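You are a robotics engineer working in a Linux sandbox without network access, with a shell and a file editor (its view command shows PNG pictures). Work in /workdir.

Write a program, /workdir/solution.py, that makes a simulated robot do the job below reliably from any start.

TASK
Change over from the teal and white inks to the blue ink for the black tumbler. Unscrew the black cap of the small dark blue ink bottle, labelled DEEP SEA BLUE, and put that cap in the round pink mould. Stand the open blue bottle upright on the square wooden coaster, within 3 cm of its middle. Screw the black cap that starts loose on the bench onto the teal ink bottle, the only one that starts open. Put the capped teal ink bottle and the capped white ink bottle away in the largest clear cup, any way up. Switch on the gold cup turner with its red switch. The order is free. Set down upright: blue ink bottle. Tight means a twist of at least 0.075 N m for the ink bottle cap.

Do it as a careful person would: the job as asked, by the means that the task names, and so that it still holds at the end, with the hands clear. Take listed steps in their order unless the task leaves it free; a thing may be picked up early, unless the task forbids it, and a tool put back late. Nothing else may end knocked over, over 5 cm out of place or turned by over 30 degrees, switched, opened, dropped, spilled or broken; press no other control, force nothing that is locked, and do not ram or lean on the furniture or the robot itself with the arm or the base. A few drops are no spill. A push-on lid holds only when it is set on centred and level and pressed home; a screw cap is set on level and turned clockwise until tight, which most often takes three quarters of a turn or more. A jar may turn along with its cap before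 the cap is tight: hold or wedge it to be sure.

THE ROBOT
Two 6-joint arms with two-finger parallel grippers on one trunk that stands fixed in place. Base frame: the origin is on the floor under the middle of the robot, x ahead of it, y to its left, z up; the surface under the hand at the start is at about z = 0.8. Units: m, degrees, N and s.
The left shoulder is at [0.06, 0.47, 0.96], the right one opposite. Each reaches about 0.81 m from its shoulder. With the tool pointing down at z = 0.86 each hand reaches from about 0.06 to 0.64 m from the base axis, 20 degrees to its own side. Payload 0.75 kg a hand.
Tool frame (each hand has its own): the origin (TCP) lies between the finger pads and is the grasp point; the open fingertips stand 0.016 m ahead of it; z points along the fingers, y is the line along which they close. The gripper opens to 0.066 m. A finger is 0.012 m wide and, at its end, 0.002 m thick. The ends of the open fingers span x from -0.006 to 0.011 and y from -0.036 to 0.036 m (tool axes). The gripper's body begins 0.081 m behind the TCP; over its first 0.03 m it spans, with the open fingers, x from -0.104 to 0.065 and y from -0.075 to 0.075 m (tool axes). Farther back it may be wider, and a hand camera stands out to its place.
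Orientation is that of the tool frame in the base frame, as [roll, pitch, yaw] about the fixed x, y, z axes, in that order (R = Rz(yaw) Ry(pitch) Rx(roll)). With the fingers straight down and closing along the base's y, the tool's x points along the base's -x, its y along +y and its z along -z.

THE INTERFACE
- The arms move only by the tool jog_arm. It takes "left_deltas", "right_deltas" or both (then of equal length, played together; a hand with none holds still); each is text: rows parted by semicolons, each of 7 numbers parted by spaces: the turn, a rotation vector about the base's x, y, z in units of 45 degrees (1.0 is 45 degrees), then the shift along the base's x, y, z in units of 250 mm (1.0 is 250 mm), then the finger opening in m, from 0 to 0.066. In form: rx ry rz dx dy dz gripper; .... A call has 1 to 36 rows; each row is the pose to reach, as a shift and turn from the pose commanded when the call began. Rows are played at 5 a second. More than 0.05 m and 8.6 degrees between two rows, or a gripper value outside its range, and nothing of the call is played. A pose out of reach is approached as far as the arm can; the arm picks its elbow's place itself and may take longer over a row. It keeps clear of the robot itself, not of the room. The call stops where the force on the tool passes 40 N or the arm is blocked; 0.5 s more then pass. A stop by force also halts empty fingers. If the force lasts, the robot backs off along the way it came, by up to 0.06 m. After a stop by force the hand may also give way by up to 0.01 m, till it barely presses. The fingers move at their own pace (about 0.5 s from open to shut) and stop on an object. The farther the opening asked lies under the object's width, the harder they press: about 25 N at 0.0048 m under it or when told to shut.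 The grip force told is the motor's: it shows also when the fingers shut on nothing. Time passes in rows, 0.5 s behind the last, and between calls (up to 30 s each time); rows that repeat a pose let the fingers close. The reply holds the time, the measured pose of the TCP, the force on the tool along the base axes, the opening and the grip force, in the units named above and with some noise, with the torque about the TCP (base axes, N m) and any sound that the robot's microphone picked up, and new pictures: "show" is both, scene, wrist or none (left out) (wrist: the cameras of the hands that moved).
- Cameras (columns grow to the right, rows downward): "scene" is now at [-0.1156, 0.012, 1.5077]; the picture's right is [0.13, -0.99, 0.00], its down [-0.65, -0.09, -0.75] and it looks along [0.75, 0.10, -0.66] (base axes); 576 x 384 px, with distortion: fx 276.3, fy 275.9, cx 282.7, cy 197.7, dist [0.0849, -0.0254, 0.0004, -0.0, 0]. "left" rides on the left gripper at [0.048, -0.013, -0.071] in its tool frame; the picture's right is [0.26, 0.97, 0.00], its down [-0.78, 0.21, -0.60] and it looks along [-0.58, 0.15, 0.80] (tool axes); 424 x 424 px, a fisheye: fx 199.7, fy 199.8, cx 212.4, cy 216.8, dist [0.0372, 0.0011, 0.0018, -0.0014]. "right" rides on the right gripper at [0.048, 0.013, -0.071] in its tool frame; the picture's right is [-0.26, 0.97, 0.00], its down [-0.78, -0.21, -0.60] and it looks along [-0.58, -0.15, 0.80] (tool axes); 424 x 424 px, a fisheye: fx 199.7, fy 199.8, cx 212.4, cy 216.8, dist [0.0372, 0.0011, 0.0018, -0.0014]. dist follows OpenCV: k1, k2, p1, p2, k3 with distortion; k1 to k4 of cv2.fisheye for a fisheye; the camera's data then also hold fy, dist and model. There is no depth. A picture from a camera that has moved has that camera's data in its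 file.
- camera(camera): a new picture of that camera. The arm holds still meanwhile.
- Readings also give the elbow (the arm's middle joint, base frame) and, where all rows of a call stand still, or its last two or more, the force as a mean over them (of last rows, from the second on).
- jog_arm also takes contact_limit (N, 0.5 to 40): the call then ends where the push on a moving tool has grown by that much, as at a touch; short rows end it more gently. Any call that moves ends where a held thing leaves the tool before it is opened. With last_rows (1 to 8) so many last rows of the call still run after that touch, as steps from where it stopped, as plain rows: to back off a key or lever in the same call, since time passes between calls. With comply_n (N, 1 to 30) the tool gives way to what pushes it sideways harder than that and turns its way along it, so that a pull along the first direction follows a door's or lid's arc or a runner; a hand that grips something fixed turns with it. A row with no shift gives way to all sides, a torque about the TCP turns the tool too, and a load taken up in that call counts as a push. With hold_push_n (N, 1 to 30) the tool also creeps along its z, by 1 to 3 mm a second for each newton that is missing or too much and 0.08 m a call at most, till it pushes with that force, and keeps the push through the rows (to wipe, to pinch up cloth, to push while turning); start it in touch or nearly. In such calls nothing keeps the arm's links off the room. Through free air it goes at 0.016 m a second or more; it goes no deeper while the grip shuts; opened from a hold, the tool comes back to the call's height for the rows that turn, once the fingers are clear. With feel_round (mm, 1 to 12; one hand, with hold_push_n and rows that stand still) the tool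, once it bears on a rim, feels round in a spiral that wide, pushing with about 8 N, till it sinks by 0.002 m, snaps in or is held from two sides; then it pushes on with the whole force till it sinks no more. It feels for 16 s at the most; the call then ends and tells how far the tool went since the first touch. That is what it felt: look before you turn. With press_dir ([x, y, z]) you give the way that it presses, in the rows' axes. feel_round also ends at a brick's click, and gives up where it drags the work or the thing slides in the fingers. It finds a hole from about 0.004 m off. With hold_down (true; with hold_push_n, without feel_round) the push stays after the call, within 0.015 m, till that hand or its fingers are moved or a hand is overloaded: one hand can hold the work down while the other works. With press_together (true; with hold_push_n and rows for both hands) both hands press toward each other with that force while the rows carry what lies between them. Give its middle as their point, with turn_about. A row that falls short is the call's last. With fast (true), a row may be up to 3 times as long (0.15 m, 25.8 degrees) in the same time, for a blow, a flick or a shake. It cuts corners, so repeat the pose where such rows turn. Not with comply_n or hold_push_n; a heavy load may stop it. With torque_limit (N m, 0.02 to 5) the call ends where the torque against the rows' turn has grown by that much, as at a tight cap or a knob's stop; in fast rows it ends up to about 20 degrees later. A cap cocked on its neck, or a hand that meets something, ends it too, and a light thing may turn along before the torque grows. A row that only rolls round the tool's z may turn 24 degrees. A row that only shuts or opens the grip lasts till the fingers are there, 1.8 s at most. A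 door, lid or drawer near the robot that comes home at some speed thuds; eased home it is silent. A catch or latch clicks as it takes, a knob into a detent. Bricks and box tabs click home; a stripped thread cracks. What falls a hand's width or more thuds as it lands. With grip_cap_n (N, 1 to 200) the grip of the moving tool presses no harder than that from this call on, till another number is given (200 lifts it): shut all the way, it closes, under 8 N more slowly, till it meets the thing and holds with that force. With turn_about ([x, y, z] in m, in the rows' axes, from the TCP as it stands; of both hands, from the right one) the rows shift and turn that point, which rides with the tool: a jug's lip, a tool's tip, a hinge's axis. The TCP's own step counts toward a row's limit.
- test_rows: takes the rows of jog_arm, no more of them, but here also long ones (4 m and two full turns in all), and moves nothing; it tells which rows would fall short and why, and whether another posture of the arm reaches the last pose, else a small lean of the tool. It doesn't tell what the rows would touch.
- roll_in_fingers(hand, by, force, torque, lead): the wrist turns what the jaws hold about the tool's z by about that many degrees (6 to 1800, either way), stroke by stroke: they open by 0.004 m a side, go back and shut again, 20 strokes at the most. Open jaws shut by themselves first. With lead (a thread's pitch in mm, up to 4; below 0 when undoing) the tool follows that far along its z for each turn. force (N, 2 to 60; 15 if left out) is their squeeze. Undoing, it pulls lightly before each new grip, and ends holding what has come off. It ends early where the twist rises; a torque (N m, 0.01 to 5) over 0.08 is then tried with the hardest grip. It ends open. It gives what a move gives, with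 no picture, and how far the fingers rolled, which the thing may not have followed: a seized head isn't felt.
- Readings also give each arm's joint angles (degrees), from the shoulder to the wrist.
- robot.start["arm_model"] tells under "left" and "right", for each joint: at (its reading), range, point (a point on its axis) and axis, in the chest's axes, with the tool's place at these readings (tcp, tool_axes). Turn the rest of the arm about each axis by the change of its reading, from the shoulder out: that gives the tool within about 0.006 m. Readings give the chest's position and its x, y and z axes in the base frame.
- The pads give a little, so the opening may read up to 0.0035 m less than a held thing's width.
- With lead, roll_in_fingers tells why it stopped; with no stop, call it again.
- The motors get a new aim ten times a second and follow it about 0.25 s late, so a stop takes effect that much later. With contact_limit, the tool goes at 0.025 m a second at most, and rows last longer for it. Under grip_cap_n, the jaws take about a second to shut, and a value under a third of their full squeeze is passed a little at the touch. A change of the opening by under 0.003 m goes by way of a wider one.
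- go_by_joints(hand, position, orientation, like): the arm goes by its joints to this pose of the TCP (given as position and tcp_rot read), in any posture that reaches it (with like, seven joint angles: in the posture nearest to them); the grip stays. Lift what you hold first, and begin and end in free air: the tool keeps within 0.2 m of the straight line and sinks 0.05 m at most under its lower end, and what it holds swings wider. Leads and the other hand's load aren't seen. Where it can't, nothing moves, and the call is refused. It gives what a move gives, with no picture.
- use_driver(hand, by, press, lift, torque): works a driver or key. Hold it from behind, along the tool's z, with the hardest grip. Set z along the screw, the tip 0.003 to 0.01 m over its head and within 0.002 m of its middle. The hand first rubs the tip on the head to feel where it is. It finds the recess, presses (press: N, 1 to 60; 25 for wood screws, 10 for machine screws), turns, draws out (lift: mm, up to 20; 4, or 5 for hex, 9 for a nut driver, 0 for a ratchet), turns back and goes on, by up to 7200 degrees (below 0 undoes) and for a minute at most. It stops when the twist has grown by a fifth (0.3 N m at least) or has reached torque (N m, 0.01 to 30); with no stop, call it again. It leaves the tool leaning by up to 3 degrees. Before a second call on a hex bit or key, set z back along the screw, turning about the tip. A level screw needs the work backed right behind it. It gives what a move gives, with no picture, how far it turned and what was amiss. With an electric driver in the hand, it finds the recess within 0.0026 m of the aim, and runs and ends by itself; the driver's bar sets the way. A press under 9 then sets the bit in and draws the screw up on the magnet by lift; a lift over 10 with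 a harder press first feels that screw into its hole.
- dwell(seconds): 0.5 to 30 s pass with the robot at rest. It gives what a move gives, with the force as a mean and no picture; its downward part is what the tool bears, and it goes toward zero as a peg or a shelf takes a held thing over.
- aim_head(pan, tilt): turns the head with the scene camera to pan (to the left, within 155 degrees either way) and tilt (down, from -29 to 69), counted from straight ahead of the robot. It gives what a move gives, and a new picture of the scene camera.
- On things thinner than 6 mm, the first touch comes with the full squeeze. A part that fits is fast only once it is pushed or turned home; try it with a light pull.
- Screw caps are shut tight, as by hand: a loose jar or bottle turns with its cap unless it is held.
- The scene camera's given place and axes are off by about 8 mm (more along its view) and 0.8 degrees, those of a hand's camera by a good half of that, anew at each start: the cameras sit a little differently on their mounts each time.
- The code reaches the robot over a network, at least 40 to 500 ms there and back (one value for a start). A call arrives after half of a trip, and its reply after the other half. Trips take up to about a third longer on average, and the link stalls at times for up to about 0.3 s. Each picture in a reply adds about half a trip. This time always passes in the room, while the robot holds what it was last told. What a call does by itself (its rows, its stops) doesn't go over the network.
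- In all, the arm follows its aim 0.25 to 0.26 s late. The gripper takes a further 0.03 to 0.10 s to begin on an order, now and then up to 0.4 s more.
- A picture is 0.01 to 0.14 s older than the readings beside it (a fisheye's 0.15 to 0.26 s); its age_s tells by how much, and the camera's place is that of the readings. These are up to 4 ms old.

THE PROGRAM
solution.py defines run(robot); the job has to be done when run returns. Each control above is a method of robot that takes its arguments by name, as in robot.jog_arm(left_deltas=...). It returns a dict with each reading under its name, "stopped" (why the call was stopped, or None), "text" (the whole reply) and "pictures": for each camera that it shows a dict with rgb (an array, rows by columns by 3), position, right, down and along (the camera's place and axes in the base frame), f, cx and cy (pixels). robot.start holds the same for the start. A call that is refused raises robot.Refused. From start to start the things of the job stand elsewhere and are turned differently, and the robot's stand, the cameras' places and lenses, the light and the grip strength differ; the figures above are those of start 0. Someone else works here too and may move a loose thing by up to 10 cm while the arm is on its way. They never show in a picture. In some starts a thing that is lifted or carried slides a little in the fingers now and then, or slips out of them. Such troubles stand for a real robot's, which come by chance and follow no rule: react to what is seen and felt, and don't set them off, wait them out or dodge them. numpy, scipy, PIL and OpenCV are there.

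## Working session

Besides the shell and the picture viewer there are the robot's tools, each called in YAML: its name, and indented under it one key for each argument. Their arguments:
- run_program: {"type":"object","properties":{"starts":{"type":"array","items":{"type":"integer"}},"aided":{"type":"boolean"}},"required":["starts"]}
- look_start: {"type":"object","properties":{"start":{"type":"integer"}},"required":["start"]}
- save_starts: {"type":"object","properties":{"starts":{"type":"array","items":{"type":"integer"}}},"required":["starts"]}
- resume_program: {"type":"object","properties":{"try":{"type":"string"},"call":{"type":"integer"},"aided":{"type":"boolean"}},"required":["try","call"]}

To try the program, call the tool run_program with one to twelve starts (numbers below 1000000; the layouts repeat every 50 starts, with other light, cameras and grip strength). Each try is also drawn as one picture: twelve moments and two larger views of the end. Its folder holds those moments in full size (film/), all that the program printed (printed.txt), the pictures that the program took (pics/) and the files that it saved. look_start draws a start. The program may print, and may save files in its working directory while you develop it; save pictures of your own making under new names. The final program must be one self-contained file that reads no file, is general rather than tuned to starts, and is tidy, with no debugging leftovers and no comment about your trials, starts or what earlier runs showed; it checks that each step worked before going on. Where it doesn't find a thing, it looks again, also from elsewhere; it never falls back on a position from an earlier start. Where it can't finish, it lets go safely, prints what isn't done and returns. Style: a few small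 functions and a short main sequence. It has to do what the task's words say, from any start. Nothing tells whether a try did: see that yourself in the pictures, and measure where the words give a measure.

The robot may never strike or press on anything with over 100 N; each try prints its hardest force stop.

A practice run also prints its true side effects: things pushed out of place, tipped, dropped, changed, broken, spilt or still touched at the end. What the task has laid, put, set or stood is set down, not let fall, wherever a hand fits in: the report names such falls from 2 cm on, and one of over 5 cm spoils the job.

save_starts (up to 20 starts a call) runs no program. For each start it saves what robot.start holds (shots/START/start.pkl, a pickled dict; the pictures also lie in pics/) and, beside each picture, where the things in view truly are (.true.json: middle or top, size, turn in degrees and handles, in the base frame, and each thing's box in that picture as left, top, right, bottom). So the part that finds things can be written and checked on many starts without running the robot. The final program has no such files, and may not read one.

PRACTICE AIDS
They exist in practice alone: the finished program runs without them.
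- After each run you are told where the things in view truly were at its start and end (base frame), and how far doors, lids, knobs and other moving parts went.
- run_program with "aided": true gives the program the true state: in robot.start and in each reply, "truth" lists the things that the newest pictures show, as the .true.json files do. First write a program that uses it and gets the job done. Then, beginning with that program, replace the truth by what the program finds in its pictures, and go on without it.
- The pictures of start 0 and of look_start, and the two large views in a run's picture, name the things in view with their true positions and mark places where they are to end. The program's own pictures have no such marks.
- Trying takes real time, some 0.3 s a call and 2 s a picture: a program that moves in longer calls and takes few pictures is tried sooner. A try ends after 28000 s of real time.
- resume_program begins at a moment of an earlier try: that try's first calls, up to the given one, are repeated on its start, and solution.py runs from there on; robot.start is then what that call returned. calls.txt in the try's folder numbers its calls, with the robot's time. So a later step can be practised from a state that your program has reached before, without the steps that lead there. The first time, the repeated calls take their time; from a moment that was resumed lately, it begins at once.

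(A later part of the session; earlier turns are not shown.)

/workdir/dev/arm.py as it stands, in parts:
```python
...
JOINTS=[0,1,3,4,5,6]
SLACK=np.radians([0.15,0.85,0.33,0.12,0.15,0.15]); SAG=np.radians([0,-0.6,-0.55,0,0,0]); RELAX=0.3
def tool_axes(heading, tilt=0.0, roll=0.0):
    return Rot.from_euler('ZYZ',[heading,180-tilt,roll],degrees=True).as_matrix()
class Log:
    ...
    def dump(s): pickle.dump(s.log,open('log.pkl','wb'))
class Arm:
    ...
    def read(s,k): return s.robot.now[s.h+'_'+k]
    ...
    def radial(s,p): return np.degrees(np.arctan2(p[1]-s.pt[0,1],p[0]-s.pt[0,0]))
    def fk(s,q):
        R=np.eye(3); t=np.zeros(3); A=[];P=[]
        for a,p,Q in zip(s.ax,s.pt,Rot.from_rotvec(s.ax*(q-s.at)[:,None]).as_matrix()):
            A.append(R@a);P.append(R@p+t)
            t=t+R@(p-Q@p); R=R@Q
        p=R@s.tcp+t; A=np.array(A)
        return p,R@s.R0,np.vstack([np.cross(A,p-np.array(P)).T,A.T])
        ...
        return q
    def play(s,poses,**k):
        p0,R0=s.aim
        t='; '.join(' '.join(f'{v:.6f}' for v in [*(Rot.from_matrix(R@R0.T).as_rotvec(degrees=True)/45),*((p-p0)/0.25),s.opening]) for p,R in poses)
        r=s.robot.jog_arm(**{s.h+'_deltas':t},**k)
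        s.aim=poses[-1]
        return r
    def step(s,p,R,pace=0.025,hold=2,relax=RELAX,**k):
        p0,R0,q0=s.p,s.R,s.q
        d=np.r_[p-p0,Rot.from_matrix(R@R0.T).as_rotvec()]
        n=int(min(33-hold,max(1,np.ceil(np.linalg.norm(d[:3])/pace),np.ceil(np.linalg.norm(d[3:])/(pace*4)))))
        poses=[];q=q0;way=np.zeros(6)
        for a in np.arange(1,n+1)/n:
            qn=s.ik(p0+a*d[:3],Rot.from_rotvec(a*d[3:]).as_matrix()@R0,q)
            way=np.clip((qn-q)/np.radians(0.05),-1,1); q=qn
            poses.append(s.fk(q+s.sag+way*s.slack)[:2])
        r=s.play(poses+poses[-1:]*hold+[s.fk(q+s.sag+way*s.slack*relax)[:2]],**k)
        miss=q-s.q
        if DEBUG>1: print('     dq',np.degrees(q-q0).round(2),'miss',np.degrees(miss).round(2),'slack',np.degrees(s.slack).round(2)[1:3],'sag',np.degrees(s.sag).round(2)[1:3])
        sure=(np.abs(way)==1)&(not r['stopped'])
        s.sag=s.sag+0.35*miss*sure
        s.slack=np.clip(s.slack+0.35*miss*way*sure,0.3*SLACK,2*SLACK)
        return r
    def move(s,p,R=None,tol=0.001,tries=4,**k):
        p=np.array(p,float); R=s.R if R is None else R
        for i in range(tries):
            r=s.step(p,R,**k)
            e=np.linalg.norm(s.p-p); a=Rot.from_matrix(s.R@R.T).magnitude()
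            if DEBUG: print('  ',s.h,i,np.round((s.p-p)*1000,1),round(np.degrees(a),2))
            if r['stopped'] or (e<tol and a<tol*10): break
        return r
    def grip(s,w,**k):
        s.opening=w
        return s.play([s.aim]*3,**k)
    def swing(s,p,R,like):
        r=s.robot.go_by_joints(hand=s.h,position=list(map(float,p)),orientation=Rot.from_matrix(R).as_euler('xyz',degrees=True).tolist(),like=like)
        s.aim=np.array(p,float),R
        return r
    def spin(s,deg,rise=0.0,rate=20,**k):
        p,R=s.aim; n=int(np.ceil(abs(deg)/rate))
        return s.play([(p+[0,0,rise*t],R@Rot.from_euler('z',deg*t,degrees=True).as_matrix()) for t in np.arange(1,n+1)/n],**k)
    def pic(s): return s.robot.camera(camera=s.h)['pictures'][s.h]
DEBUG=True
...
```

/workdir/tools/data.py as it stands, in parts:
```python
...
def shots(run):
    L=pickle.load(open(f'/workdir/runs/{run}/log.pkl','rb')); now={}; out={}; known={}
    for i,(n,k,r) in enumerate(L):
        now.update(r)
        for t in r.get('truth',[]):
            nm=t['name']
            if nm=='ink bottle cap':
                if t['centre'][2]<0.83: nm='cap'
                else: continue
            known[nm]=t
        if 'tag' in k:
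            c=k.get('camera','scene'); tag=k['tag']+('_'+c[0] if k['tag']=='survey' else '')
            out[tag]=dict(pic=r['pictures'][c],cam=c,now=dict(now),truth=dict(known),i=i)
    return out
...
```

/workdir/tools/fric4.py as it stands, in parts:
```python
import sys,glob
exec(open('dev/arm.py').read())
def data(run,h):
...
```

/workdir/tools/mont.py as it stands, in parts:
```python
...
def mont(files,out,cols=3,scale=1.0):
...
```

```bash
cd /workdir && cat > tools/fric5.py <<'E'
import sys,glob
sys.argv=sys.argv[:1]+sys.argv[1:]
exec(open('tools/fric4.py').read().split("if __name__")[0])
for run in sys.argv[1:]:
  for h in ['left','right']:
    D=data(run,h)
    print(run,h)
    for d in D[np.argsort(D[:,13])]:
        print('  rw %.2f re %.2f rt %.2f | dq1 %6.1f e1 %5.2f | dq2 %6.1f e2 %5.2f'%(d[13],d[12],d[14],d[1],d[7],d[2],d[8]))
E
python tools/fric5.py runs/012_start12 runs/012_start1
```

```text
runs/012_start12 left
  rw 0.35 re 0.05 rt 0.35 | dq1   17.8 e1  0.19 | dq2   -5.4 e2 -0.81
  rw 0.39 re 0.10 rt 0.39 | dq1  -22.8 e1 -1.85 | dq2   29.0 e2 -0.51
  rw 0.40 re 0.10 rt 0.40 | dq1    0.9 e1 -0.12 | dq2   -0.4 e2 -1.01
  rw 0.40 re 0.10 rt 0.40 | dq1   -3.7 e1 -2.15 | dq2   -7.4 e2 -0.76
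  rw 0.40 re 0.12 rt 0.40 | dq1   -0.3 e1 -2.29 | dq2    0.7 e2  0.11
  rw 0.40 re 0.12 rt 0.40 | dq1    4.8 e1 -0.62 | dq2    9.1 e2  0.37
  rw 0.50 re 0.20 rt 0.50 | dq1   -0.1 e1 -1.29 | dq2   -0.2 e2 -1.10
  rw 0.50 re 0.20 rt 0.50 | dq1   31.6 e1  0.16 | dq2  -31.3 e2 -1.09
  rw 0.50 re 0.21 rt 0.50 | dq1   -0.1 e1 -1.80 | dq2    0.2 e2  0.05
  rw 0.50 re 0.21 rt 0.50 | dq1    2.8 e1 -0.24 | dq2    9.3 e2  0.07
  rw 0.50 re 0.20 rt 0.50 | dq1   -0.3 e1 -2.94 | dq2    0.3 e2  0.14
  rw 0.50 re 0.20 rt 0.50 | dq1   -1.7 e1 -2.62 | dq2   -9.9 e2 -0.69
  rw 0.50 re 0.21 rt 0.60 | dq1  -11.4 e1 -0.65 | dq2   13.1 e2  0.31
  rw 0.54 re 0.25 rt 0.54 | dq1   34.1 e1 -0.54 | dq2  -59.1 e2  0.04
  rw 0.54 re 0.25 rt 0.54 | dq1   -0.1 e1 -2.19 | dq2    1.1 e2 -0.13
  rw 0.54 re 0.25 rt 0.54 | dq1   -0.0 e1 -1.77 | dq2    0.1 e2 -0.34
  rw 0.57 re 0.29 rt 0.69 | dq1   31.9 e1 -1.47 | dq2  -46.1 e2  1.46
runs/012_start12 right
  rw 0.35 re 0.05 rt 0.35 | dq1   18.1 e1 -0.19 | dq2   -5.6 e2 -0.48
  rw 0.37 re 0.08 rt 0.37 | dq1  -12.4 e1 -0.25 | dq2   16.2 e2 -0.53
  rw 0.43 re 0.17 rt 0.43 | dq1    0.0 e1 -0.23 | dq2    0.3 e2  0.11
  rw 0.43 re 0.15 rt 0.43 | dq1    3.3 e1 -0.10 | dq2   10.3 e2 -0.01
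  rw 0.43 re 0.17 rt 0.43 | dq1    3.1 e1 -0.27 | dq2    3.4 e2  0.22
  rw 0.43 re 0.15 rt 0.43 | dq1    0.5 e1 -0.48 | dq2    0.2 e2 -0.08
  rw 0.43 re 0.13 rt 0.43 | dq1   17.0 e1 -0.30 | dq2  -12.6 e2 -0.39
  rw 0.43 re 0.14 rt 0.43 | dq1   -0.5 e1 -2.45 | dq2   -0.2 e2 -0.67
  rw 0.44 re 0.14 rt 0.43 | dq1   -5.6 e1 -2.33 | dq2  -10.9 e2 -0.71
  rw 0.50 re 0.20 rt 0.49 | dq1   25.2 e1 -0.10 | dq2  -36.9 e2 -0.80
  rw 0.55 re 0.25 rt 0.55 | dq1    0.5 e1 -0.18 | dq2  -13.8 e2 -0.52
  rw 0.55 re 0.25 rt 0.55 | dq1    0.3 e1  0.01 | dq2   -0.2 e2 -0.43
  rw 0.55 re 0.25 rt 0.55 | dq1   -1.7 e1 -2.89 | dq2   13.5 e2 -0.27
  rw 0.55 re 0.26 rt 0.55 | dq1   -0.4 e1 -2.99 | dq2    0.9 e2 -0.19
  rw 0.55 re 0.26 rt 0.55 | dq1   17.4 e1 -1.22 | dq2  -29.2 e2 -0.14
runs/012_start1 left
  rw 0.32 re 0.03 rt 0.32 | dq1  -20.7 e1 -1.88 | dq2   21.9 e2 -0.11
  rw 0.33 re 0.06 rt 0.33 | dq1    4.7 e1  0.17 | dq2   10.2 e2  0.17
  rw 0.33 re 0.06 rt 0.33 | dq1    0.5 e1 -0.05 | dq2    0.2 e2  0.14
  rw 0.33 re 0.04 rt 0.33 | dq1   -4.4 e1 -2.07 | dq2   -7.6 e2 -0.36
  rw 0.33 re 0.03 rt 0.33 | dq1    0.7 e1 -0.23 | dq2   -0.4 e2 -0.56
  rw 0.35 re 0.05 rt 0.35 | dq1   17.8 e1 -0.03 | dq2   -5.3 e2 -0.69
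  rw 0.43 re 0.13 rt 0.43 | dq1   16.5 e1  0.27 | dq2   -8.1 e2 -1.18
  rw 0.43 re 0.15 rt 0.43 | dq1    3.8 e1 -0.12 | dq2    8.1 e2  0.00
  rw 0.43 re 0.14 rt 0.43 | dq1    0.4 e1 -0.01 | dq2   -0.5 e2 -0.97
  rw 0.43 re 0.14 rt 0.43 | dq1   -0.4 e1 -2.58 | dq2    0.1 e2  0.19
  rw 0.43 re 0.14 rt 0.43 | dq1   -3.1 e1 -2.37 | dq2   -8.4 e2 -0.64
  rw 0.43 re 0.14 rt 0.53 | dq1   -2.6 e1  0.02 | dq2   -2.4 e2 -1.18
  rw 0.44 re 0.14 rt 0.54 | dq1    0.2 e1 -0.09 | dq2   -0.6 e2 -0.95
  rw 0.45 re 0.15 rt 0.45 | dq1   -0.1 e1 -1.52 | dq2   -0.1 e2 -0.37
  rw 0.45 re 0.15 rt 0.44 | dq1   21.8 e1 -0.16 | dq2  -31.9 e2 -0.73
  rw 0.45 re 0.15 rt 0.45 | dq1    0.0 e1 -2.24 | dq2   -0.2 e2 -0.76
  rw 0.51 re 0.21 rt 0.62 | dq1    0.0 e1 -2.67 | dq2    0.8 e2 -0.00
  rw 0.51 re 0.21 rt 0.62 | dq1   16.2 e1 -0.53 | dq2  -12.2 e2 -0.35
runs/012_start1 right
  rw 0.35 re 0.06 rt 0.35 | dq1  -18.2 e1 -1.83 | dq2   23.9 e2 -0.07
  rw 0.35 re 0.06 rt 0.35 | dq1    0.0 e1  0.16 | dq2   -0.0 e2 -0.93
  rw 0.35 re 0.05 rt 0.35 | dq1   18.1 e1 -0.05 | dq2   -5.3 e2 -0.76
  rw 0.44 re 0.16 rt 0.44 | dq1    3.3 e1 -0.04 | dq2   10.3 e2 -0.20
  rw 0.44 re 0.14 rt 0.44 | dq1   18.8 e1 -0.10 | dq2  -15.2 e2 -0.92
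  rw 0.44 re 0.18 rt 0.44 | dq1    3.6 e1 -0.33 | dq2    3.7 e2  0.14
  rw 0.44 re 0.15 rt 0.44 | dq1   -6.0 e1 -2.07 | dq2  -10.5 e2 -1.36
  rw 0.44 re 0.15 rt 0.44 | dq1   -0.1 e1 -2.41 | dq2   -1.0 e2 -0.71
  rw 0.49 re 0.19 rt 0.49 | dq1   28.2 e1  0.19 | dq2  -40.1 e2 -1.08
  rw 0.55 re 0.25 rt 0.55 | dq1    1.1 e1  0.04 | dq2  -13.6 e2 -1.07
  rw 0.55 re 0.25 rt 0.55 | dq1   -0.7 e1 -2.71 | dq2    0.5 e2 -0.35
  rw 0.55 re 0.26 rt 0.55 | dq1   17.9 e1 -0.40 | dq2  -30.8 e2 -0.62
  rw 0.55 re 0.26 rt 0.55 | dq1   -0.2 e1 -2.35 | dq2    0.9 e2 -0.53
  rw 0.55 re 0.25 rt 0.55 | dq1   -1.0 e1 -2.93 | dq2   13.0 e2 -0.07
```

```bash
cd /workdir && python - <<'E'
s=open('dev/arm.py').read()
s=s.replace("SLACK=np.radians([0.15,0.85,0.33,0.12,0.15,0.15]); SAG=np.radians([0,-0.6,-0.55,0,0,0]); RELAX=0.3",
"SLACK=np.radians([0.13,0.4,0.4,0.08,0.13,0.12]); SAG=np.radians([0,-0.1,-0.38,0,0,0]); RELAX=0.3")
s=s.replace("    def play(s,poses,**k):","""    def lead(s,q,way):
        p,R,_=s.fk(q); reach=np.hypot(*(p-0.2*R[:,2]-s.pt[0])[:2])
        load=np.radians([0,reach,0,0,0,0])
        return s.fk(q+s.sag-2.7*load+way*(s.slack+1.7*load))[:2]
    def play(s,poses,**k):""")
s=s.replace("poses.append(s.fk(q+s.sag+way*s.slack)[:2])","poses.append(s.lead(q,way))")
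s=s.replace("[s.fk(q+s.sag+way*s.slack*relax)[:2]]","[s.lead(q,way*relax)]")
s=s.replace("s.slack=np.clip(s.slack+0.35*miss*way*sure,0.3*SLACK,2*SLACK)","s.slack=np.clip(s.slack+0.25*miss*way*sure,0.2*SLACK,2*SLACK)")
s=s.replace("s.sag=s.sag+0.35*miss*sure","s.sag=np.clip(s.sag+0.25*miss*sure,SAG-SLACK,SAG+SLACK)")
open('dev/arm.py','w').write(s)
E
cat > dev/e10.py <<'E'
def run(robot):
    global DEBUG; DEBUG=0
    robot=Log(robot); L=Arm(robot,'left'); R=Arm(robot,'right')
    def T(n,near=None):
        for nm,k,r in robot.log[::-1]:
            c=[t for t in r.get('truth',[]) if t['name']==n and (near is None or near(t['centre']))]
            if c: return c[0]
    def C(*a): return np.array(T(*a)['centre'])
    def go(a,p,z,roll=0,tol=0.002,tries=2,**k):
        p=np.array([p[0],p[1],z]); a.move(p,tool_axes(a.radial(p),0,roll),tries=tries,tol=tol,pace=0.03,**k)
    def park(a):
        p=np.array([0.30,a.pt[0,1],1.12]); a.swing(p,tool_axes(0),[0,-20,0,90,0,109,0])
    def show(tag):
        L.pic(); b=T('teal ink bottle'); c=T('ink bottle cap',lambda c:np.linalg.norm(c-L.p)<0.03)
        print(tag,len(robot.log)-1,'tcp',L.p,'aimz %.4f'%L.aim[0][2],'j7',L.read('joint angles')[6],'bottle',b['centre'],b['tilt'],b['yaw'],'cap-b',np.round((np.array(c['centre'])-b['centre'])*1000),c['tilt'],c['yaw'],'Fz',L.read('ft_force')[2],'Mz',L.read('moment')[2])
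        return np.array(b['centre'])-c['centre']
    try:
        park(L); park(R); robot.aim_head(pan=0,tilt=52)
        c=C('ink bottle cap',lambda c:c[2]<0.83)
        L.opening=0.045; go(L,c,0.90); L.pic(); go(L,c,0.85); L.pic(); go(L,c,0.819,tol=0.001); L.pic(); L.grip(0,grip_cap_n=25); show('gripped')
        go(L,c,0.93); b=C('teal ink bottle'); go(L,b,0.93); 
        L.spin(-165*np.sign(1)); print(L.read('joint angles'))
        d=show('over'); R0=L.R
        for z in (0.915,0.905,0.895):
            p=L.p+d; p[2]=z; L.move(p,R0,tries=1); d=show('down')
        p=L.p; p[2]=0.876; L.move(p,R0,tries=1,pace=0.004); d=show('seat')
        for i in range(5):
            L.spin(66,-0.001); show('spin')
    finally: robot.dump()
E
cat dev/arm.py dev/e10.py > solution.py
```

```text
(no output)
```

run_program:
  starts: [0,5,26]
  aided: true

```text
start 0: the program ran to its end; ended at 40 s after 33 calls; force stops 0; side effects: ink teal/cap is still touched; picture: runs/013_start0/film.png
truly, at the start (base frame, m): blue ink bottle middle [0.35, -0.1, 0.843], turned -90.0 degrees; coaster mould middle [0.326, -0.243, 0.807], turned -90.0 degrees; wooden coaster middle [0.474, -0.162, 0.806], turned -152.0 degrees; teal ink bottle middle [0.326, -0.028, 0.843], turned -60.0 degrees; large mixing cup middle [0.461, 0.237, 0.845], turned 61.0 degrees; white ink bottle middle [0.35, 0.25, 0.843], turned -90.0 degrees; turner switch middle [0.7, 0.254, 0.941], turned to -12.0 degrees (shut -12.0, open 12.0); ink bottle cap middle [0.35, 0.25, 0.873], turned -90.0 degrees; ink bottle cap middle [0.37, 0.13, 0.817], turned -90.0 degrees; ink bottle cap middle [0.35, -0.1, 0.873], turned -90.0 degrees
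truly, at the end (base frame, m): blue ink bottle middle [0.35, -0.1, 0.843], turned -90.0 degrees; coaster mould middle [0.326, -0.243, 0.807], turned -90.0 degrees; wooden coaster middle [0.474, -0.162, 0.806], turned -152.0 degrees; teal ink bottle middle [0.327, -0.03, 0.843], turned -70.0 degrees; large mixing cup middle [0.461, 0.237, 0.845], turned 61.0 degrees; white ink bottle middle [0.35, 0.25, 0.843], turned -90.0 degrees; turner switch middle [0.7, 0.254, 0.941], turned to -12.0 degrees (shut -12.0, open 12.0); ink bottle cap middle [0.327, -0.03, 0.877], turned 94.0 degrees; ink bottle cap middle [0.35, -0.1, 0.873], turned -90.0 degrees; ink bottle cap middle [0.35, 0.25, 0.873], turned -90.0 degrees; turner arm middle [0.7, 0.045, 0.896], turned 90.0 degrees; black tumbler middle [0.7, -0.065, 0.895], turned 90.0 degrees; parchment sheet middle [0.715, -0.111, 0.801], its own corners [[0.552, 0.072, 0.8], [0.574, -0.312, 0.805], [0.879, -0.294, 0.805], [0.856, 0.09, 0.8]], 100% lying open; cup turner middle [0.699, 0.133, 0.869], turned -90.0 degrees; ink bottle cap middle [0.646, -0.479, 0.873], turned -91.0 degrees; ink bottle cap middle [0.646, -0.429, 0.873], turned -69.0 degrees
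truly, parts that move: turner switch turns from -12 (shut) to 12 (open) degrees: -12 at the start, -12 to -12 on the way, -12 at the end; drive socket turns from 0 (shut) to 360 (open) degrees: 0 at the start, 0 to 0 on the way, 0 at the end
gripped 11 tcp [0.3698 0.13   0.8183] aimz 0.8283 j7 0.0 bottle [0.326, -0.028, 0.843] 0 -60.0 cap-b [ 43. 157. -25.] 0 -89.0 Fz 1.2 Mz 0.02
[61.8, 49.2, 0.0, 38.1, 0.1, 93.0, 164.2]
over 15 tcp [ 0.3261 -0.0276  0.9254] aimz 0.9448 j7 164.2 bottle [0.326, -0.028, 0.843] 0 -60.0 cap-b [-1. -3. 81.] 2 62.0 Fz 4.4 Mz 0.0
down 17 tcp [ 0.327  -0.0245  0.9127] aimz 0.9367 j7 163.9 bottle [0.326, -0.028, 0.843] 0 -60.0 cap-b [-1.  0. 69.] 2 61.0 Fz 3.3 Mz 0.06
down 19 tcp [ 0.3276 -0.0239  0.9045] aimz 0.9200 j7 163.9 bottle [0.326, -0.028, 0.843] 0 -60.0 cap-b [ 0.  1. 61.] 2 61.0 Fz 2.7 Mz 0.01
down 21 tcp [ 0.3276 -0.0247  0.8954] aimz 0.9101 j7 163.9 bottle [0.326, -0.028, 0.843] 0 -60.0 cap-b [ 0.  0. 52.] 2 61.0 Fz -2.2 Mz 0.01
seat 23 tcp [ 0.3281 -0.0261  0.8835] aimz 0.8910 j7 163.9 bottle [0.326, -0.029, 0.843] 1 -59.0 cap-b [ 1. -1. 40.] 1 64.0 Fz 9.8 Mz 0.02
spin 25 tcp [ 0.328  -0.0263  0.8824] aimz 0.8900 j7 98.5 bottle [0.326, -0.03, 0.843] 1 -65.0 cap-b [-1.  0. 38.] 3 -2.0 Fz 4.2 Mz 0.02
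spin 27 tcp [ 0.3278 -0.0253  0.8804] aimz 0.8890 j7 32.1 bottle [0.326, -0.029, 0.843] 1 -66.0 cap-b [-1.  1. 37.] 4 -68.0 Fz 1.4 Mz 0.02
spin 29 tcp [ 0.3279 -0.0252  0.8794] aimz 0.8880 j7 -33.7 bottle [0.327, -0.028, 0.843] 2 -68.0 cap-b [-1.  1. 36.] 5 -134.0 Fz 3.5 Mz 0.0
spin 31 tcp [ 0.3281 -0.0257  0.878 ] aimz 0.8870 j7 -99.6 bottle [0.327, -0.029, 0.843] 1 -70.0 cap-b [ 1.  1. 34.] 4 160.0 Fz 3.0 Mz -0.01
spin 33 tcp [ 0.3278 -0.0261  0.8778] aimz 0.8860 j7 -165.6 bottle [0.327, -0.03, 0.843] 0 -70.0 cap-b [ 0.  0. 34.] 2 94.0 Fz 5.5 Mz -0.02

start 5: the program ran to its end; ended at 49 s after 38 calls; force stops 0; side effects: ink teal/cap is still touched; picture: runs/013_start5/film.png
truly, at the start (base frame, m): blue ink bottle middle [0.3, -0.15, 0.843], turned -90.0 degrees; coaster mould middle [0.281, -0.427, 0.807], turned -15.0 degrees; wooden coaster middle [0.338, -0.241, 0.806], turned -87.0 degrees; teal ink bottle middle [0.424, -0.134, 0.843], turned 148.0 degrees; large mixing cup middle [0.33, 0.274, 0.845], turned 4.0 degrees; white ink bottle middle [0.3, 0.2, 0.843], turned -90.0 degrees; turner switch middle [0.65, 0.204, 0.941], turned to -12.0 degrees (shut -12.0, open 12.0); ink bottle cap middle [0.3, -0.15, 0.873], turned -90.0 degrees; ink bottle cap middle [0.3, 0.2, 0.873], turned -90.0 degrees; ink bottle cap middle [0.32, 0.08, 0.817], turned -90.0 degrees
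truly, at the end (base frame, m): blue ink bottle middle [0.3, -0.15, 0.843], turned -90.0 degrees; coaster mould middle [0.281, -0.427, 0.807], turned -15.0 degrees; wooden coaster middle [0.338, -0.241, 0.806], turned -87.0 degrees; teal ink bottle middle [0.424, -0.134, 0.843], turned 148.0 degrees; large mixing cup middle [0.33, 0.274, 0.845], turned 4.0 degrees; white ink bottle middle [0.3, 0.2, 0.843], turned -90.0 degrees; turner switch middle [0.65, 0.204, 0.941], turned to -12.0 degrees (shut -12.0, open 12.0); ink bottle cap middle [0.371, -0.045, 0.853], turned 103.0 degrees; ink bottle cap middle [0.3, -0.15, 0.873], turned -90.0 degrees; ink bottle cap middle [0.3, 0.2, 0.873], turned -90.0 degrees; turner arm middle [0.65, -0.005, 0.896], turned 90.0 degrees; black tumbler middle [0.65, -0.115, 0.895], turned 90.0 degrees; cup turner middle [0.649, 0.083, 0.869], turned -90.0 degrees; parchment sheet middle [0.665, -0.161, 0.801], its own corners [[0.502, 0.022, 0.8], [0.524, -0.362, 0.805], [0.829, -0.344, 0.805], [0.806, 0.04, 0.8]], 100% lying open; drive socket middle [0.65, 0.153, 0.896], turned to 0.0 degrees (shut 0.0, open 360.0); ink bottle cap middle [0.596, -0.479, 0.873], turned -69.0 degrees
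truly, parts that move: turner switch turns from -12 (shut) to 12 (open) degrees: -12 at the start, -12 to -12 on the way, -12 at the end; drive socket turns from 0 (shut) to 360 (open) degrees: 0 at the start, 0 to 0 on the way, 0 at the end
gripped 14 tcp [0.3209 0.0805 0.8186] aimz 0.8292 j7 -0.3 bottle [0.424, -0.134, 0.843] 0 148.0 cap-b [-106.  213.  -26.] 3 -91.0 Fz 2.6 Mz -0.08
[58.9, 60.8, 0.0, 17.8, 0.1, 100.4, 164.2]
over 20 tcp [ 0.3632 -0.0343  0.9142] aimz 0.9217 j7 164.2 bottle [0.424, -0.134, 0.843] 0 148.0 cap-b [-60.  92.  68.] 4 74.0 Fz -0.8 Mz -0.05
down 22 tcp [ 0.3687 -0.0361  0.89  ] aimz 0.9020 j7 163.7 bottle [0.424, -0.134, 0.843] 0 148.0 cap-b [-55.  90.  45.] 4 74.0 Fz -1.7 Mz 0.05
down 24 tcp [ 0.3685 -0.0361  0.8727] aimz 0.8934 j7 163.7 bottle [0.424, -0.134, 0.843] 0 148.0 cap-b [-56.  90.  25.] 4 73.0 Fz -0.1 Mz 0.03
down 26 tcp [ 0.3708 -0.0391  0.8772] aimz 0.8973 j7 163.7 bottle [0.424, -0.134, 0.843] 0 148.0 cap-b [-53.  86.  34.] 5 73.0 Fz -2.2 Mz 0.07
seat 28 tcp [ 0.3712 -0.0392  0.8738] aimz 0.8895 j7 163.7 bottle [0.424, -0.134, 0.843] 0 148.0 cap-b [-53.  87.  27.] 4 73.0 Fz -1.3 Mz 0.0
spin 30 tcp [ 0.3696 -0.0377  0.865 ] aimz 0.8885 j7 98.5 bottle [0.424, -0.134, 0.843] 0 148.0 cap-b [-59.  89.  18.] 4 8.0 Fz -0.1 Mz 0.0
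spin 32 tcp [ 0.3685 -0.0372  0.8563] aimz 0.8875 j7 32.7 bottle [0.424, -0.134, 0.843] 0 148.0 cap-b [-60.  94.  10.] 4 -58.0 Fz -6.5 Mz 0.0
spin 34 tcp [ 0.3688 -0.0366  0.8576] aimz 0.8865 j7 -33.5 bottle [0.424, -0.134, 0.843] 0 148.0 cap-b [-56.  97.  13.] 4 -124.0 Fz -5.7 Mz 0.0
spin 36 tcp [ 0.3691 -0.0373  0.8599] aimz 0.8855 j7 -99.5 bottle [0.424, -0.134, 0.843] 0 148.0 cap-b [-52.  94.  14.] 5 170.0 Fz -5.1 Mz 0.0
spin 38 tcp [ 0.3692 -0.0375  0.8568] aimz 0.8845 j7 -165.4 bottle [0.424, -0.134, 0.843] 0 148.0 cap-b [-53.  89.  10.] 4 103.0 Fz -1.0 Mz 0.0

start 26: the program ran to its end; ended at 38 s after 36 calls; force stops 0; side effects: ink teal/cap is still touched; picture: runs/013_start26/film.png
truly, at the start (base frame, m): blue ink bottle middle [0.3, -0.1, 0.843], turned -90.0 degrees; coaster mould middle [0.255, -0.318, 0.807], turned 136.0 degrees; wooden coaster middle [0.438, -0.172, 0.806], turned -89.0 degrees; teal ink bottle middle [0.266, 0.098, 0.843], turned 150.0 degrees; large mixing cup middle [0.394, 0.165, 0.845], turned -173.0 degrees; white ink bottle middle [0.3, 0.25, 0.843], turned -90.0 degrees; turner switch middle [0.65, 0.254, 0.941], turned to -12.0 degrees (shut -12.0, open 12.0); ink bottle cap middle [0.3, 0.25, 0.873], turned -90.0 degrees; ink bottle cap middle [0.32, 0.13, 0.817], turned -90.0 degrees; mixing cup middle [0.515, 0.37, 0.833], turned -94.0 degrees; ink bottle cap middle [0.596, -0.479, 0.873], turned -91.0 degrees; ink bottle cap middle [0.596, -0.429, 0.873], turned -69.0 degrees; ink bottle cap middle [0.597, -0.373, 0.873], turned -89.0 degrees; mixing cup middle [0.525, 0.455, 0.833], turned -108.0 degrees; drive socket middle [0.65, 0.203, 0.896], turned to 0.0 degrees (shut 0.0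, open 360.0); yellow ink bottle middle [0.596, -0.479, 0.843], turned -91.0 degrees
truly, at the end (base frame, m): blue ink bottle middle [0.3, -0.1, 0.843], turned -90.0 degrees; coaster mould middle [0.255, -0.318, 0.807], turned 136.0 degrees; wooden coaster middle [0.438, -0.172, 0.806], turned -89.0 degrees; teal ink bottle middle [0.26, 0.093, 0.843], turned -9.0 degrees; large mixing cup middle [0.415, 0.172, 0.845], turned -172.0 degrees; white ink bottle middle [0.3, 0.25, 0.843], turned -90.0 degrees; turner switch middle [0.65, 0.254, 0.941], turned to -12.0 degrees (shut -12.0, open 12.0); ink bottle cap middle [0.262, 0.093, 0.875], turned 92.0 degrees; ink bottle cap middle [0.3, 0.25, 0.873], turned -90.0 degrees; ink bottle cap middle [0.3, -0.1, 0.873], turned -90.0 degrees; ink bottle cap middle [0.596, -0.479, 0.873], turned -91.0 degrees; ink bottle cap middle [0.596, -0.429, 0.873], turned -69.0 degrees; cup turner middle [0.649, 0.133, 0.869], turned -90.0 degrees; ink bottle cap middle [0.597, -0.373, 0.873], turned -89.0 degrees; drive socket middle [0.65, 0.203, 0.896], turned to 0.0 degrees (shut 0.0, open 360.0); turner arm middle [0.65, 0.045, 0.896], turned 90.0 degrees
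truly, parts that move: turner switch turns from -12 (shut) to 12 (open) degrees: -12 at the start, -12 to -12 on the way, -12 at the end; drive socket turns from 0 (shut) to 360 (open) degrees: 0 at the start, 0 to 0 on the way, 0 at the end
gripped 13 tcp [0.3206 0.1301 0.8198] aimz 0.8279 j7 0.2 bottle [0.266, 0.098, 0.843] 0 150.0 cap-b [ 61.  35. -26.] 1 -90.0 Fz 1.5 Mz 0.06
[61.2, 16.6, 0.0, 93.2, 0.0, 70.1, 164.4]
over 18 tcp [0.2645 0.0975 0.9288] aimz 0.9428 j7 164.4 bottle [0.266, 0.098, 0.843] 0 150.0 cap-b [-3. 16. 83.] 5 64.0 Fz 0.0 Mz -0.04
down 20 tcp [0.2664 0.0835 0.9145] aimz 0.9243 j7 164.9 bottle [0.266, 0.098, 0.843] 0 150.0 cap-b [-1.  2. 69.] 5 63.0 Fz -1.8 Mz 0.0
down 22 tcp [0.267  0.0825 0.9048] aimz 0.9136 j7 165.1 bottle [0.266, 0.098, 0.843] 0 150.0 cap-b [ 0.  2. 59.] 5 63.0 Fz 0.0 Mz 0.0
down 24 tcp [0.2673 0.0809 0.8959] aimz 0.9037 j7 165.2 bottle [0.266, 0.098, 0.843] 0 150.0 cap-b [ 0.  0. 50.] 5 63.0 Fz 1.3 Mz -0.04
seat 26 tcp [0.269  0.0794 0.8783] aimz 0.8844 j7 165.2 bottle [0.265, 0.098, 0.843] 4 151.0 cap-b [ 2. -1. 33.] 4 63.0 Fz 7.5 Mz -0.02
spin 28 tcp [0.2668 0.0791 0.8783] aimz 0.8834 j7 99.7 bottle [0.273, 0.095, 0.843] 3 133.0 cap-b [ 1. -1. 32.] 3 -4.0 Fz 10.6 Mz 0.03
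spin 30 tcp [0.2679 0.0792 0.878 ] aimz 0.8824 j7 34.0 bottle [0.276, 0.085, 0.843] 1 115.0 cap-b [ 1.  0. 32.] 1 -70.0 Fz 5.0 Mz 0.06
spin 32 tcp [0.2688 0.0799 0.8778] aimz 0.8814 j7 -32.2 bottle [0.269, 0.08, 0.843] 2 76.0 cap-b [ 1.  1. 32.] 2 -136.0 Fz 5.1 Mz 0.02
spin 34 tcp [0.2696 0.0788 0.877 ] aimz 0.8804 j7 -98.2 bottle [0.261, 0.084, 0.844] 4 32.0 cap-b [ 2.  1. 31.] 4 158.0 Fz 2.5 Mz 0.0
spin 36 tcp [0.2676 0.0774 0.877 ] aimz 0.8794 j7 -164.1 bottle [0.26, 0.093, 0.843] 5 -9.0 cap-b [ 2.  0. 32.] 5 92.0 Fz 10.5 Mz 0.0
```

```bash
cd /workdir && cat > dev/cam.py <<'E'
class View:
    """A picture with its camera: maps points of the base frame to pixels and back."""
    def __init__(s,pic):
        s.rgb=pic['rgb']; s.pos=np.array(pic['position'],float)
        s.axes=Rot.from_matrix(np.array([pic['right'],pic['down'],pic['along']]).T).as_matrix()
        s.K=np.array([[pic['f'],0,pic['cx']],[0,pic.get('fy',pic['f']),pic['cy']],[0,0,1.]])
        s.dist=np.array(pic['dist'],float); s.fish=len(s.dist)==4
    def project(s,P):
        c=(np.asarray(P,float)-s.pos)@s.axes; r=np.hypot(c[...,0],c[...,1])+1e-12
        if s.fish:
            t=np.arctan2(r,c[...,2]); d=t*np.polyval([*s.dist[::-1],1],t*t)
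            xy=c[...,:2]*(d/r)[...,None]
        else:
            t=np.minimum(r/np.maximum(c[...,2],1e-6),1.6); k1,k2,p1,p2,k3=s.dist
            xy=c[...,:2]*(t/r)[...,None]; x,y=xy[...,0],xy[...,1]
            xy=xy*np.polyval([k3,k2,k1,1],t*t)[...,None]+np.stack([2*p1*x*y+p2*(t*t+2*x*x),p1*(t*t+2*y*y)+2*p2*x*y],-1)
        return xy*np.diag(s.K)[:2]+s.K[:2,2]
    def rays(s,uv):
        f=cv2.fisheye.undistortPoints if s.fish else cv2.undistortPoints
        xy=f(np.asarray(uv,float).reshape(-1,1,2),s.K,s.dist)[:,0]
        d=np.c_[xy,np.ones(len(xy))]@s.axes.T
        return d/np.linalg.norm(d,axis=1)[:,None]
    def at(s,P,image=None):
        uv=s.project(P).astype(np.float32)
        return cv2.remap(s.rgb if image is None else image,uv[...,0],uv[...,1],cv2.INTER_CUBIC)
E
cat > tools/crop.py <<'E'
from tools.data import *
exec(open('/workdir/dev/cam.py').read())
def crop(v,p,half=0.035,n=360,up=(0,0,1)):
    d=p-v.pos; d/=np.linalg.norm(d); r=np.cross(d,up); r/=np.linalg.norm(r); dn=np.cross(d,r)
    g=np.linspace(-half,half,n)
    return v.at(p+g[None,:,None]*r+g[:,None,None]*dn)[:,:,::-1].copy()
E
python - <<'E'
from tools.crop import *
ims=[]
for run in ['012_start1','012_start5','012_start26']:
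    S=shots(run)
    for tag,n,dz in [('teal_0','teal ink bottle',.015),('teal_p','teal ink bottle',.015),('blue_0','blue ink bottle',.015),('white_0','white ink bottle',.015),('cap_0','cap',0)]:
        s=S[tag]; ims.append(crop(View(s['pic']),np.array(s['truth'][n]['centre'])+[0,0,dz]))
mont(ims,'view/a.png',5,1)
E
```

```text
(no output)
```

View /workdir/view/a.png

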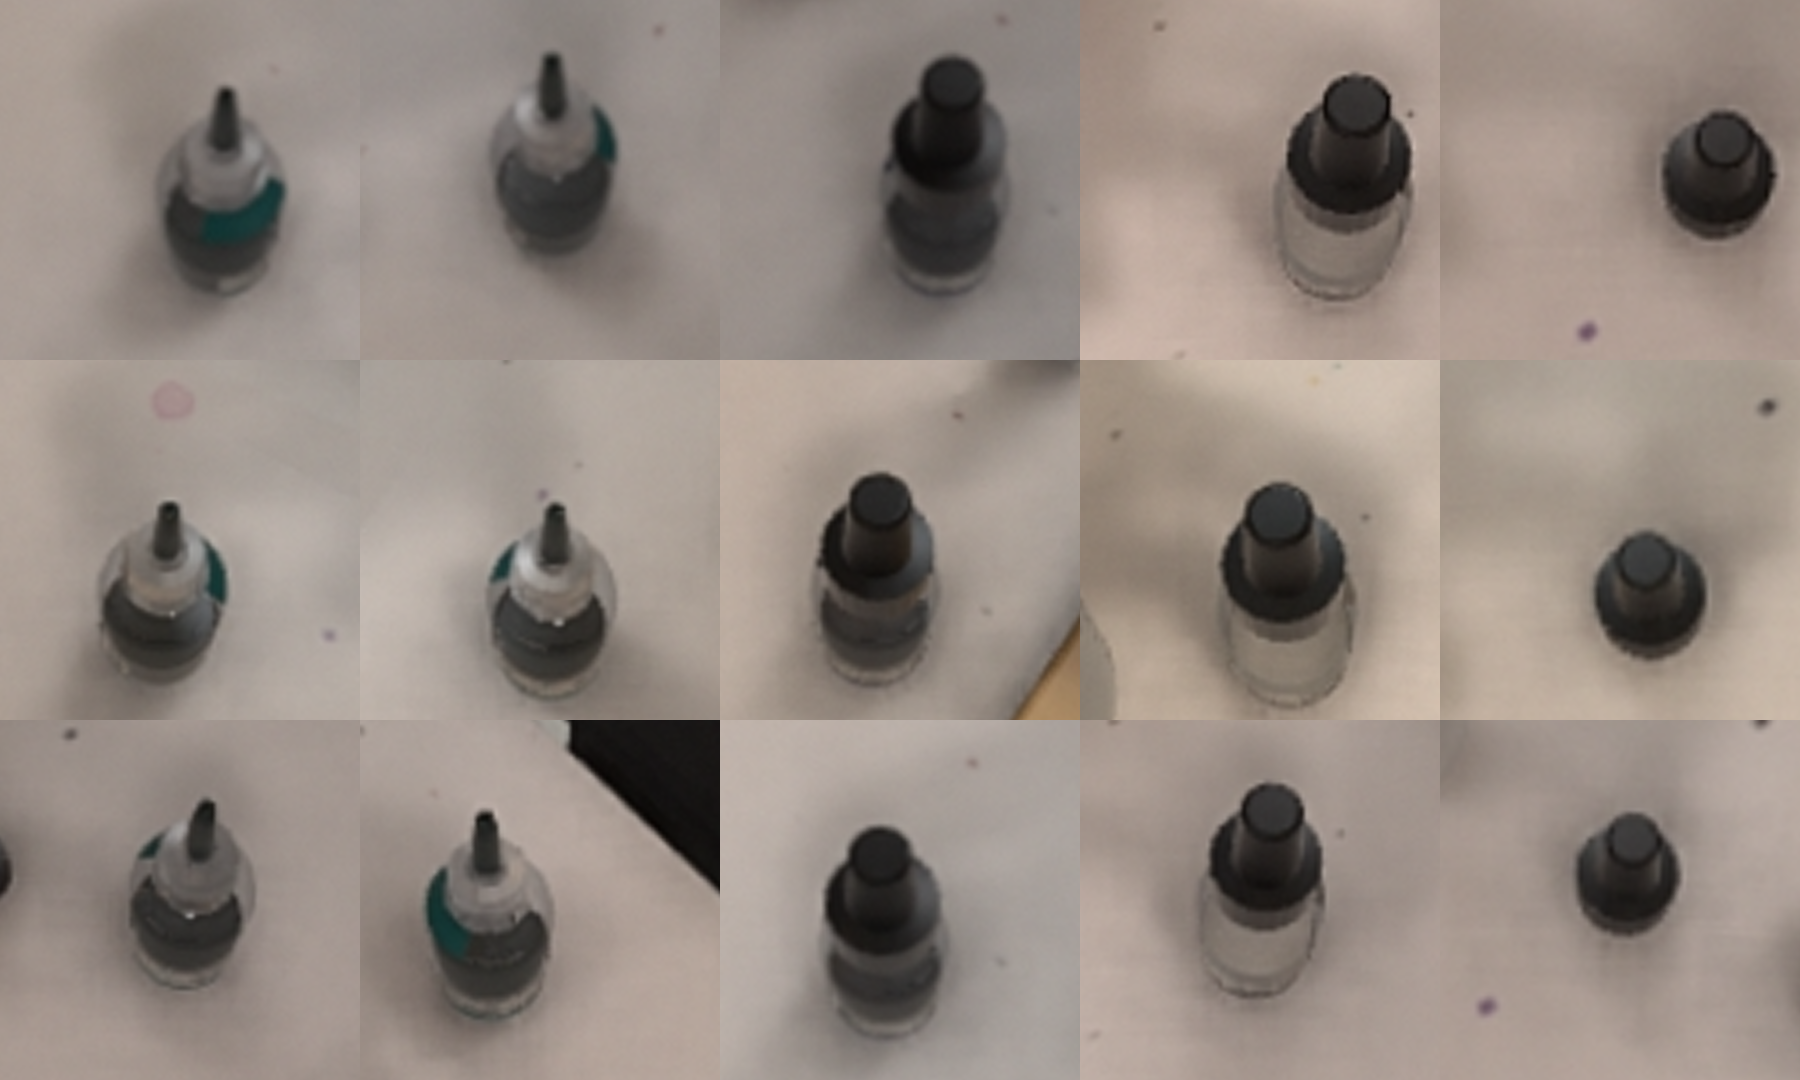

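```bash
cd /workdir && python - <<'E'
from tools.crop import *
import pickle
ims=[]
for run in ['009_start2','007_start2','010_start2']:
    L=pickle.load(open(f'runs/{run}/log.pkl','rb'))
    for i,(n,k,r) in enumerate(L):
        for c,p in r.get('pictures',{}).items():
            if c=='left' and 'truth' in r:
                b=[t for t in r['truth'] if t['name']=='blue ink bottle']
                if b and b[0]['centre'][2]>0.9:
                    im=crop(View(p),np.array(b[0]['centre'])+[0,0,0.02],0.06,400); cv2.putText(im,f'{run[:3]} {i}',(5,15),0,.5,(0,255,0)); ims.append(im)
print(len(ims))
ims=ims[::max(1,len(ims)//8)][:8]
S=shots('012_start1'); 
for tag,n in [('blue_lo','teal ink bottle'),('cap_0','teal ink bottle'),('cap_0','white ink bottle'),('white_p','cap')]:
    s=S[tag]; ims.append(crop(View(s['pic']),np.array(s['truth'][n]['centre']),0.06,400))
mont(ims,'view/a.png',4,1)
E
```

```text
13
```

View /workdir/view/a.png

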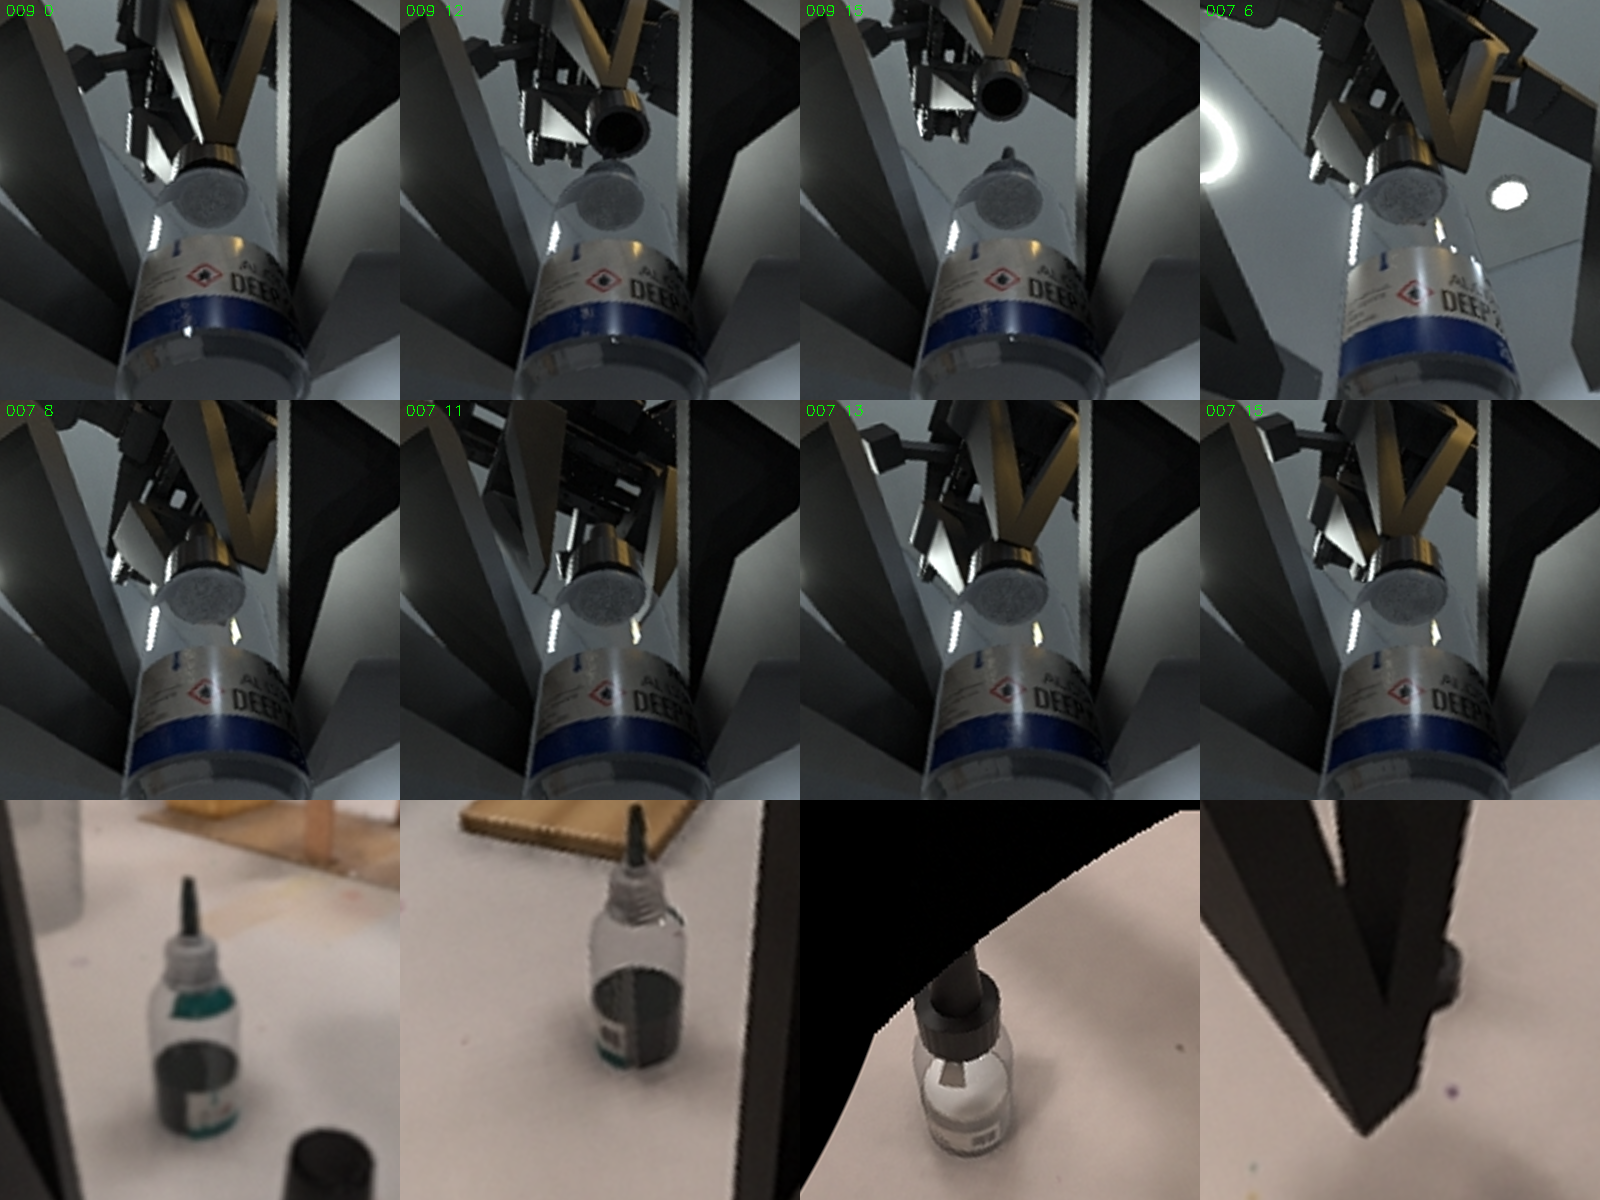

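```bash
cd /workdir && python - <<'E'
from tools.crop import *
import pickle
ims=[]
S=shots('012_start26')
def toolpts(s,P):
    h=s['cam']; n=s['now']; R=Rot.from_euler('xyz',n[h+'_tcp_rot'],degrees=True).as_matrix()
    return np.array(P)@R.T+n[h+'_position']
for tag in ['cap_m','blue_m','blue_lo']:
    s=S[tag]; v=View(s['pic']); w=s['now'][s['cam']+'_gripper_width']/2
    im=cv2.resize((255*(bgr(s)/255.)**0.55).astype(np.uint8),None,fx=4,fy=4,interpolation=cv2.INTER_CUBIC)
    for sg in (1,-1):
        for P,c in [((-.006,w,.016),(0,0,255)),((.006,w,.016),(0,255,0)),((-.006,w,0),(255,0,0)),((.011,w,0),(255,255,0)),((0,w,-.02),(255,0,255))]:
            uv=(v.project(toolpts(s,np.array(P)*[1,sg,1]))+.5)*4-.5
            cv2.circle(im,tuple(int(x) for x in uv),3,c,-1)
    ims.append(im[560:1360,:])
mont(ims,'view/a.png',1,0.85)
E
```

```text
(no output)
```

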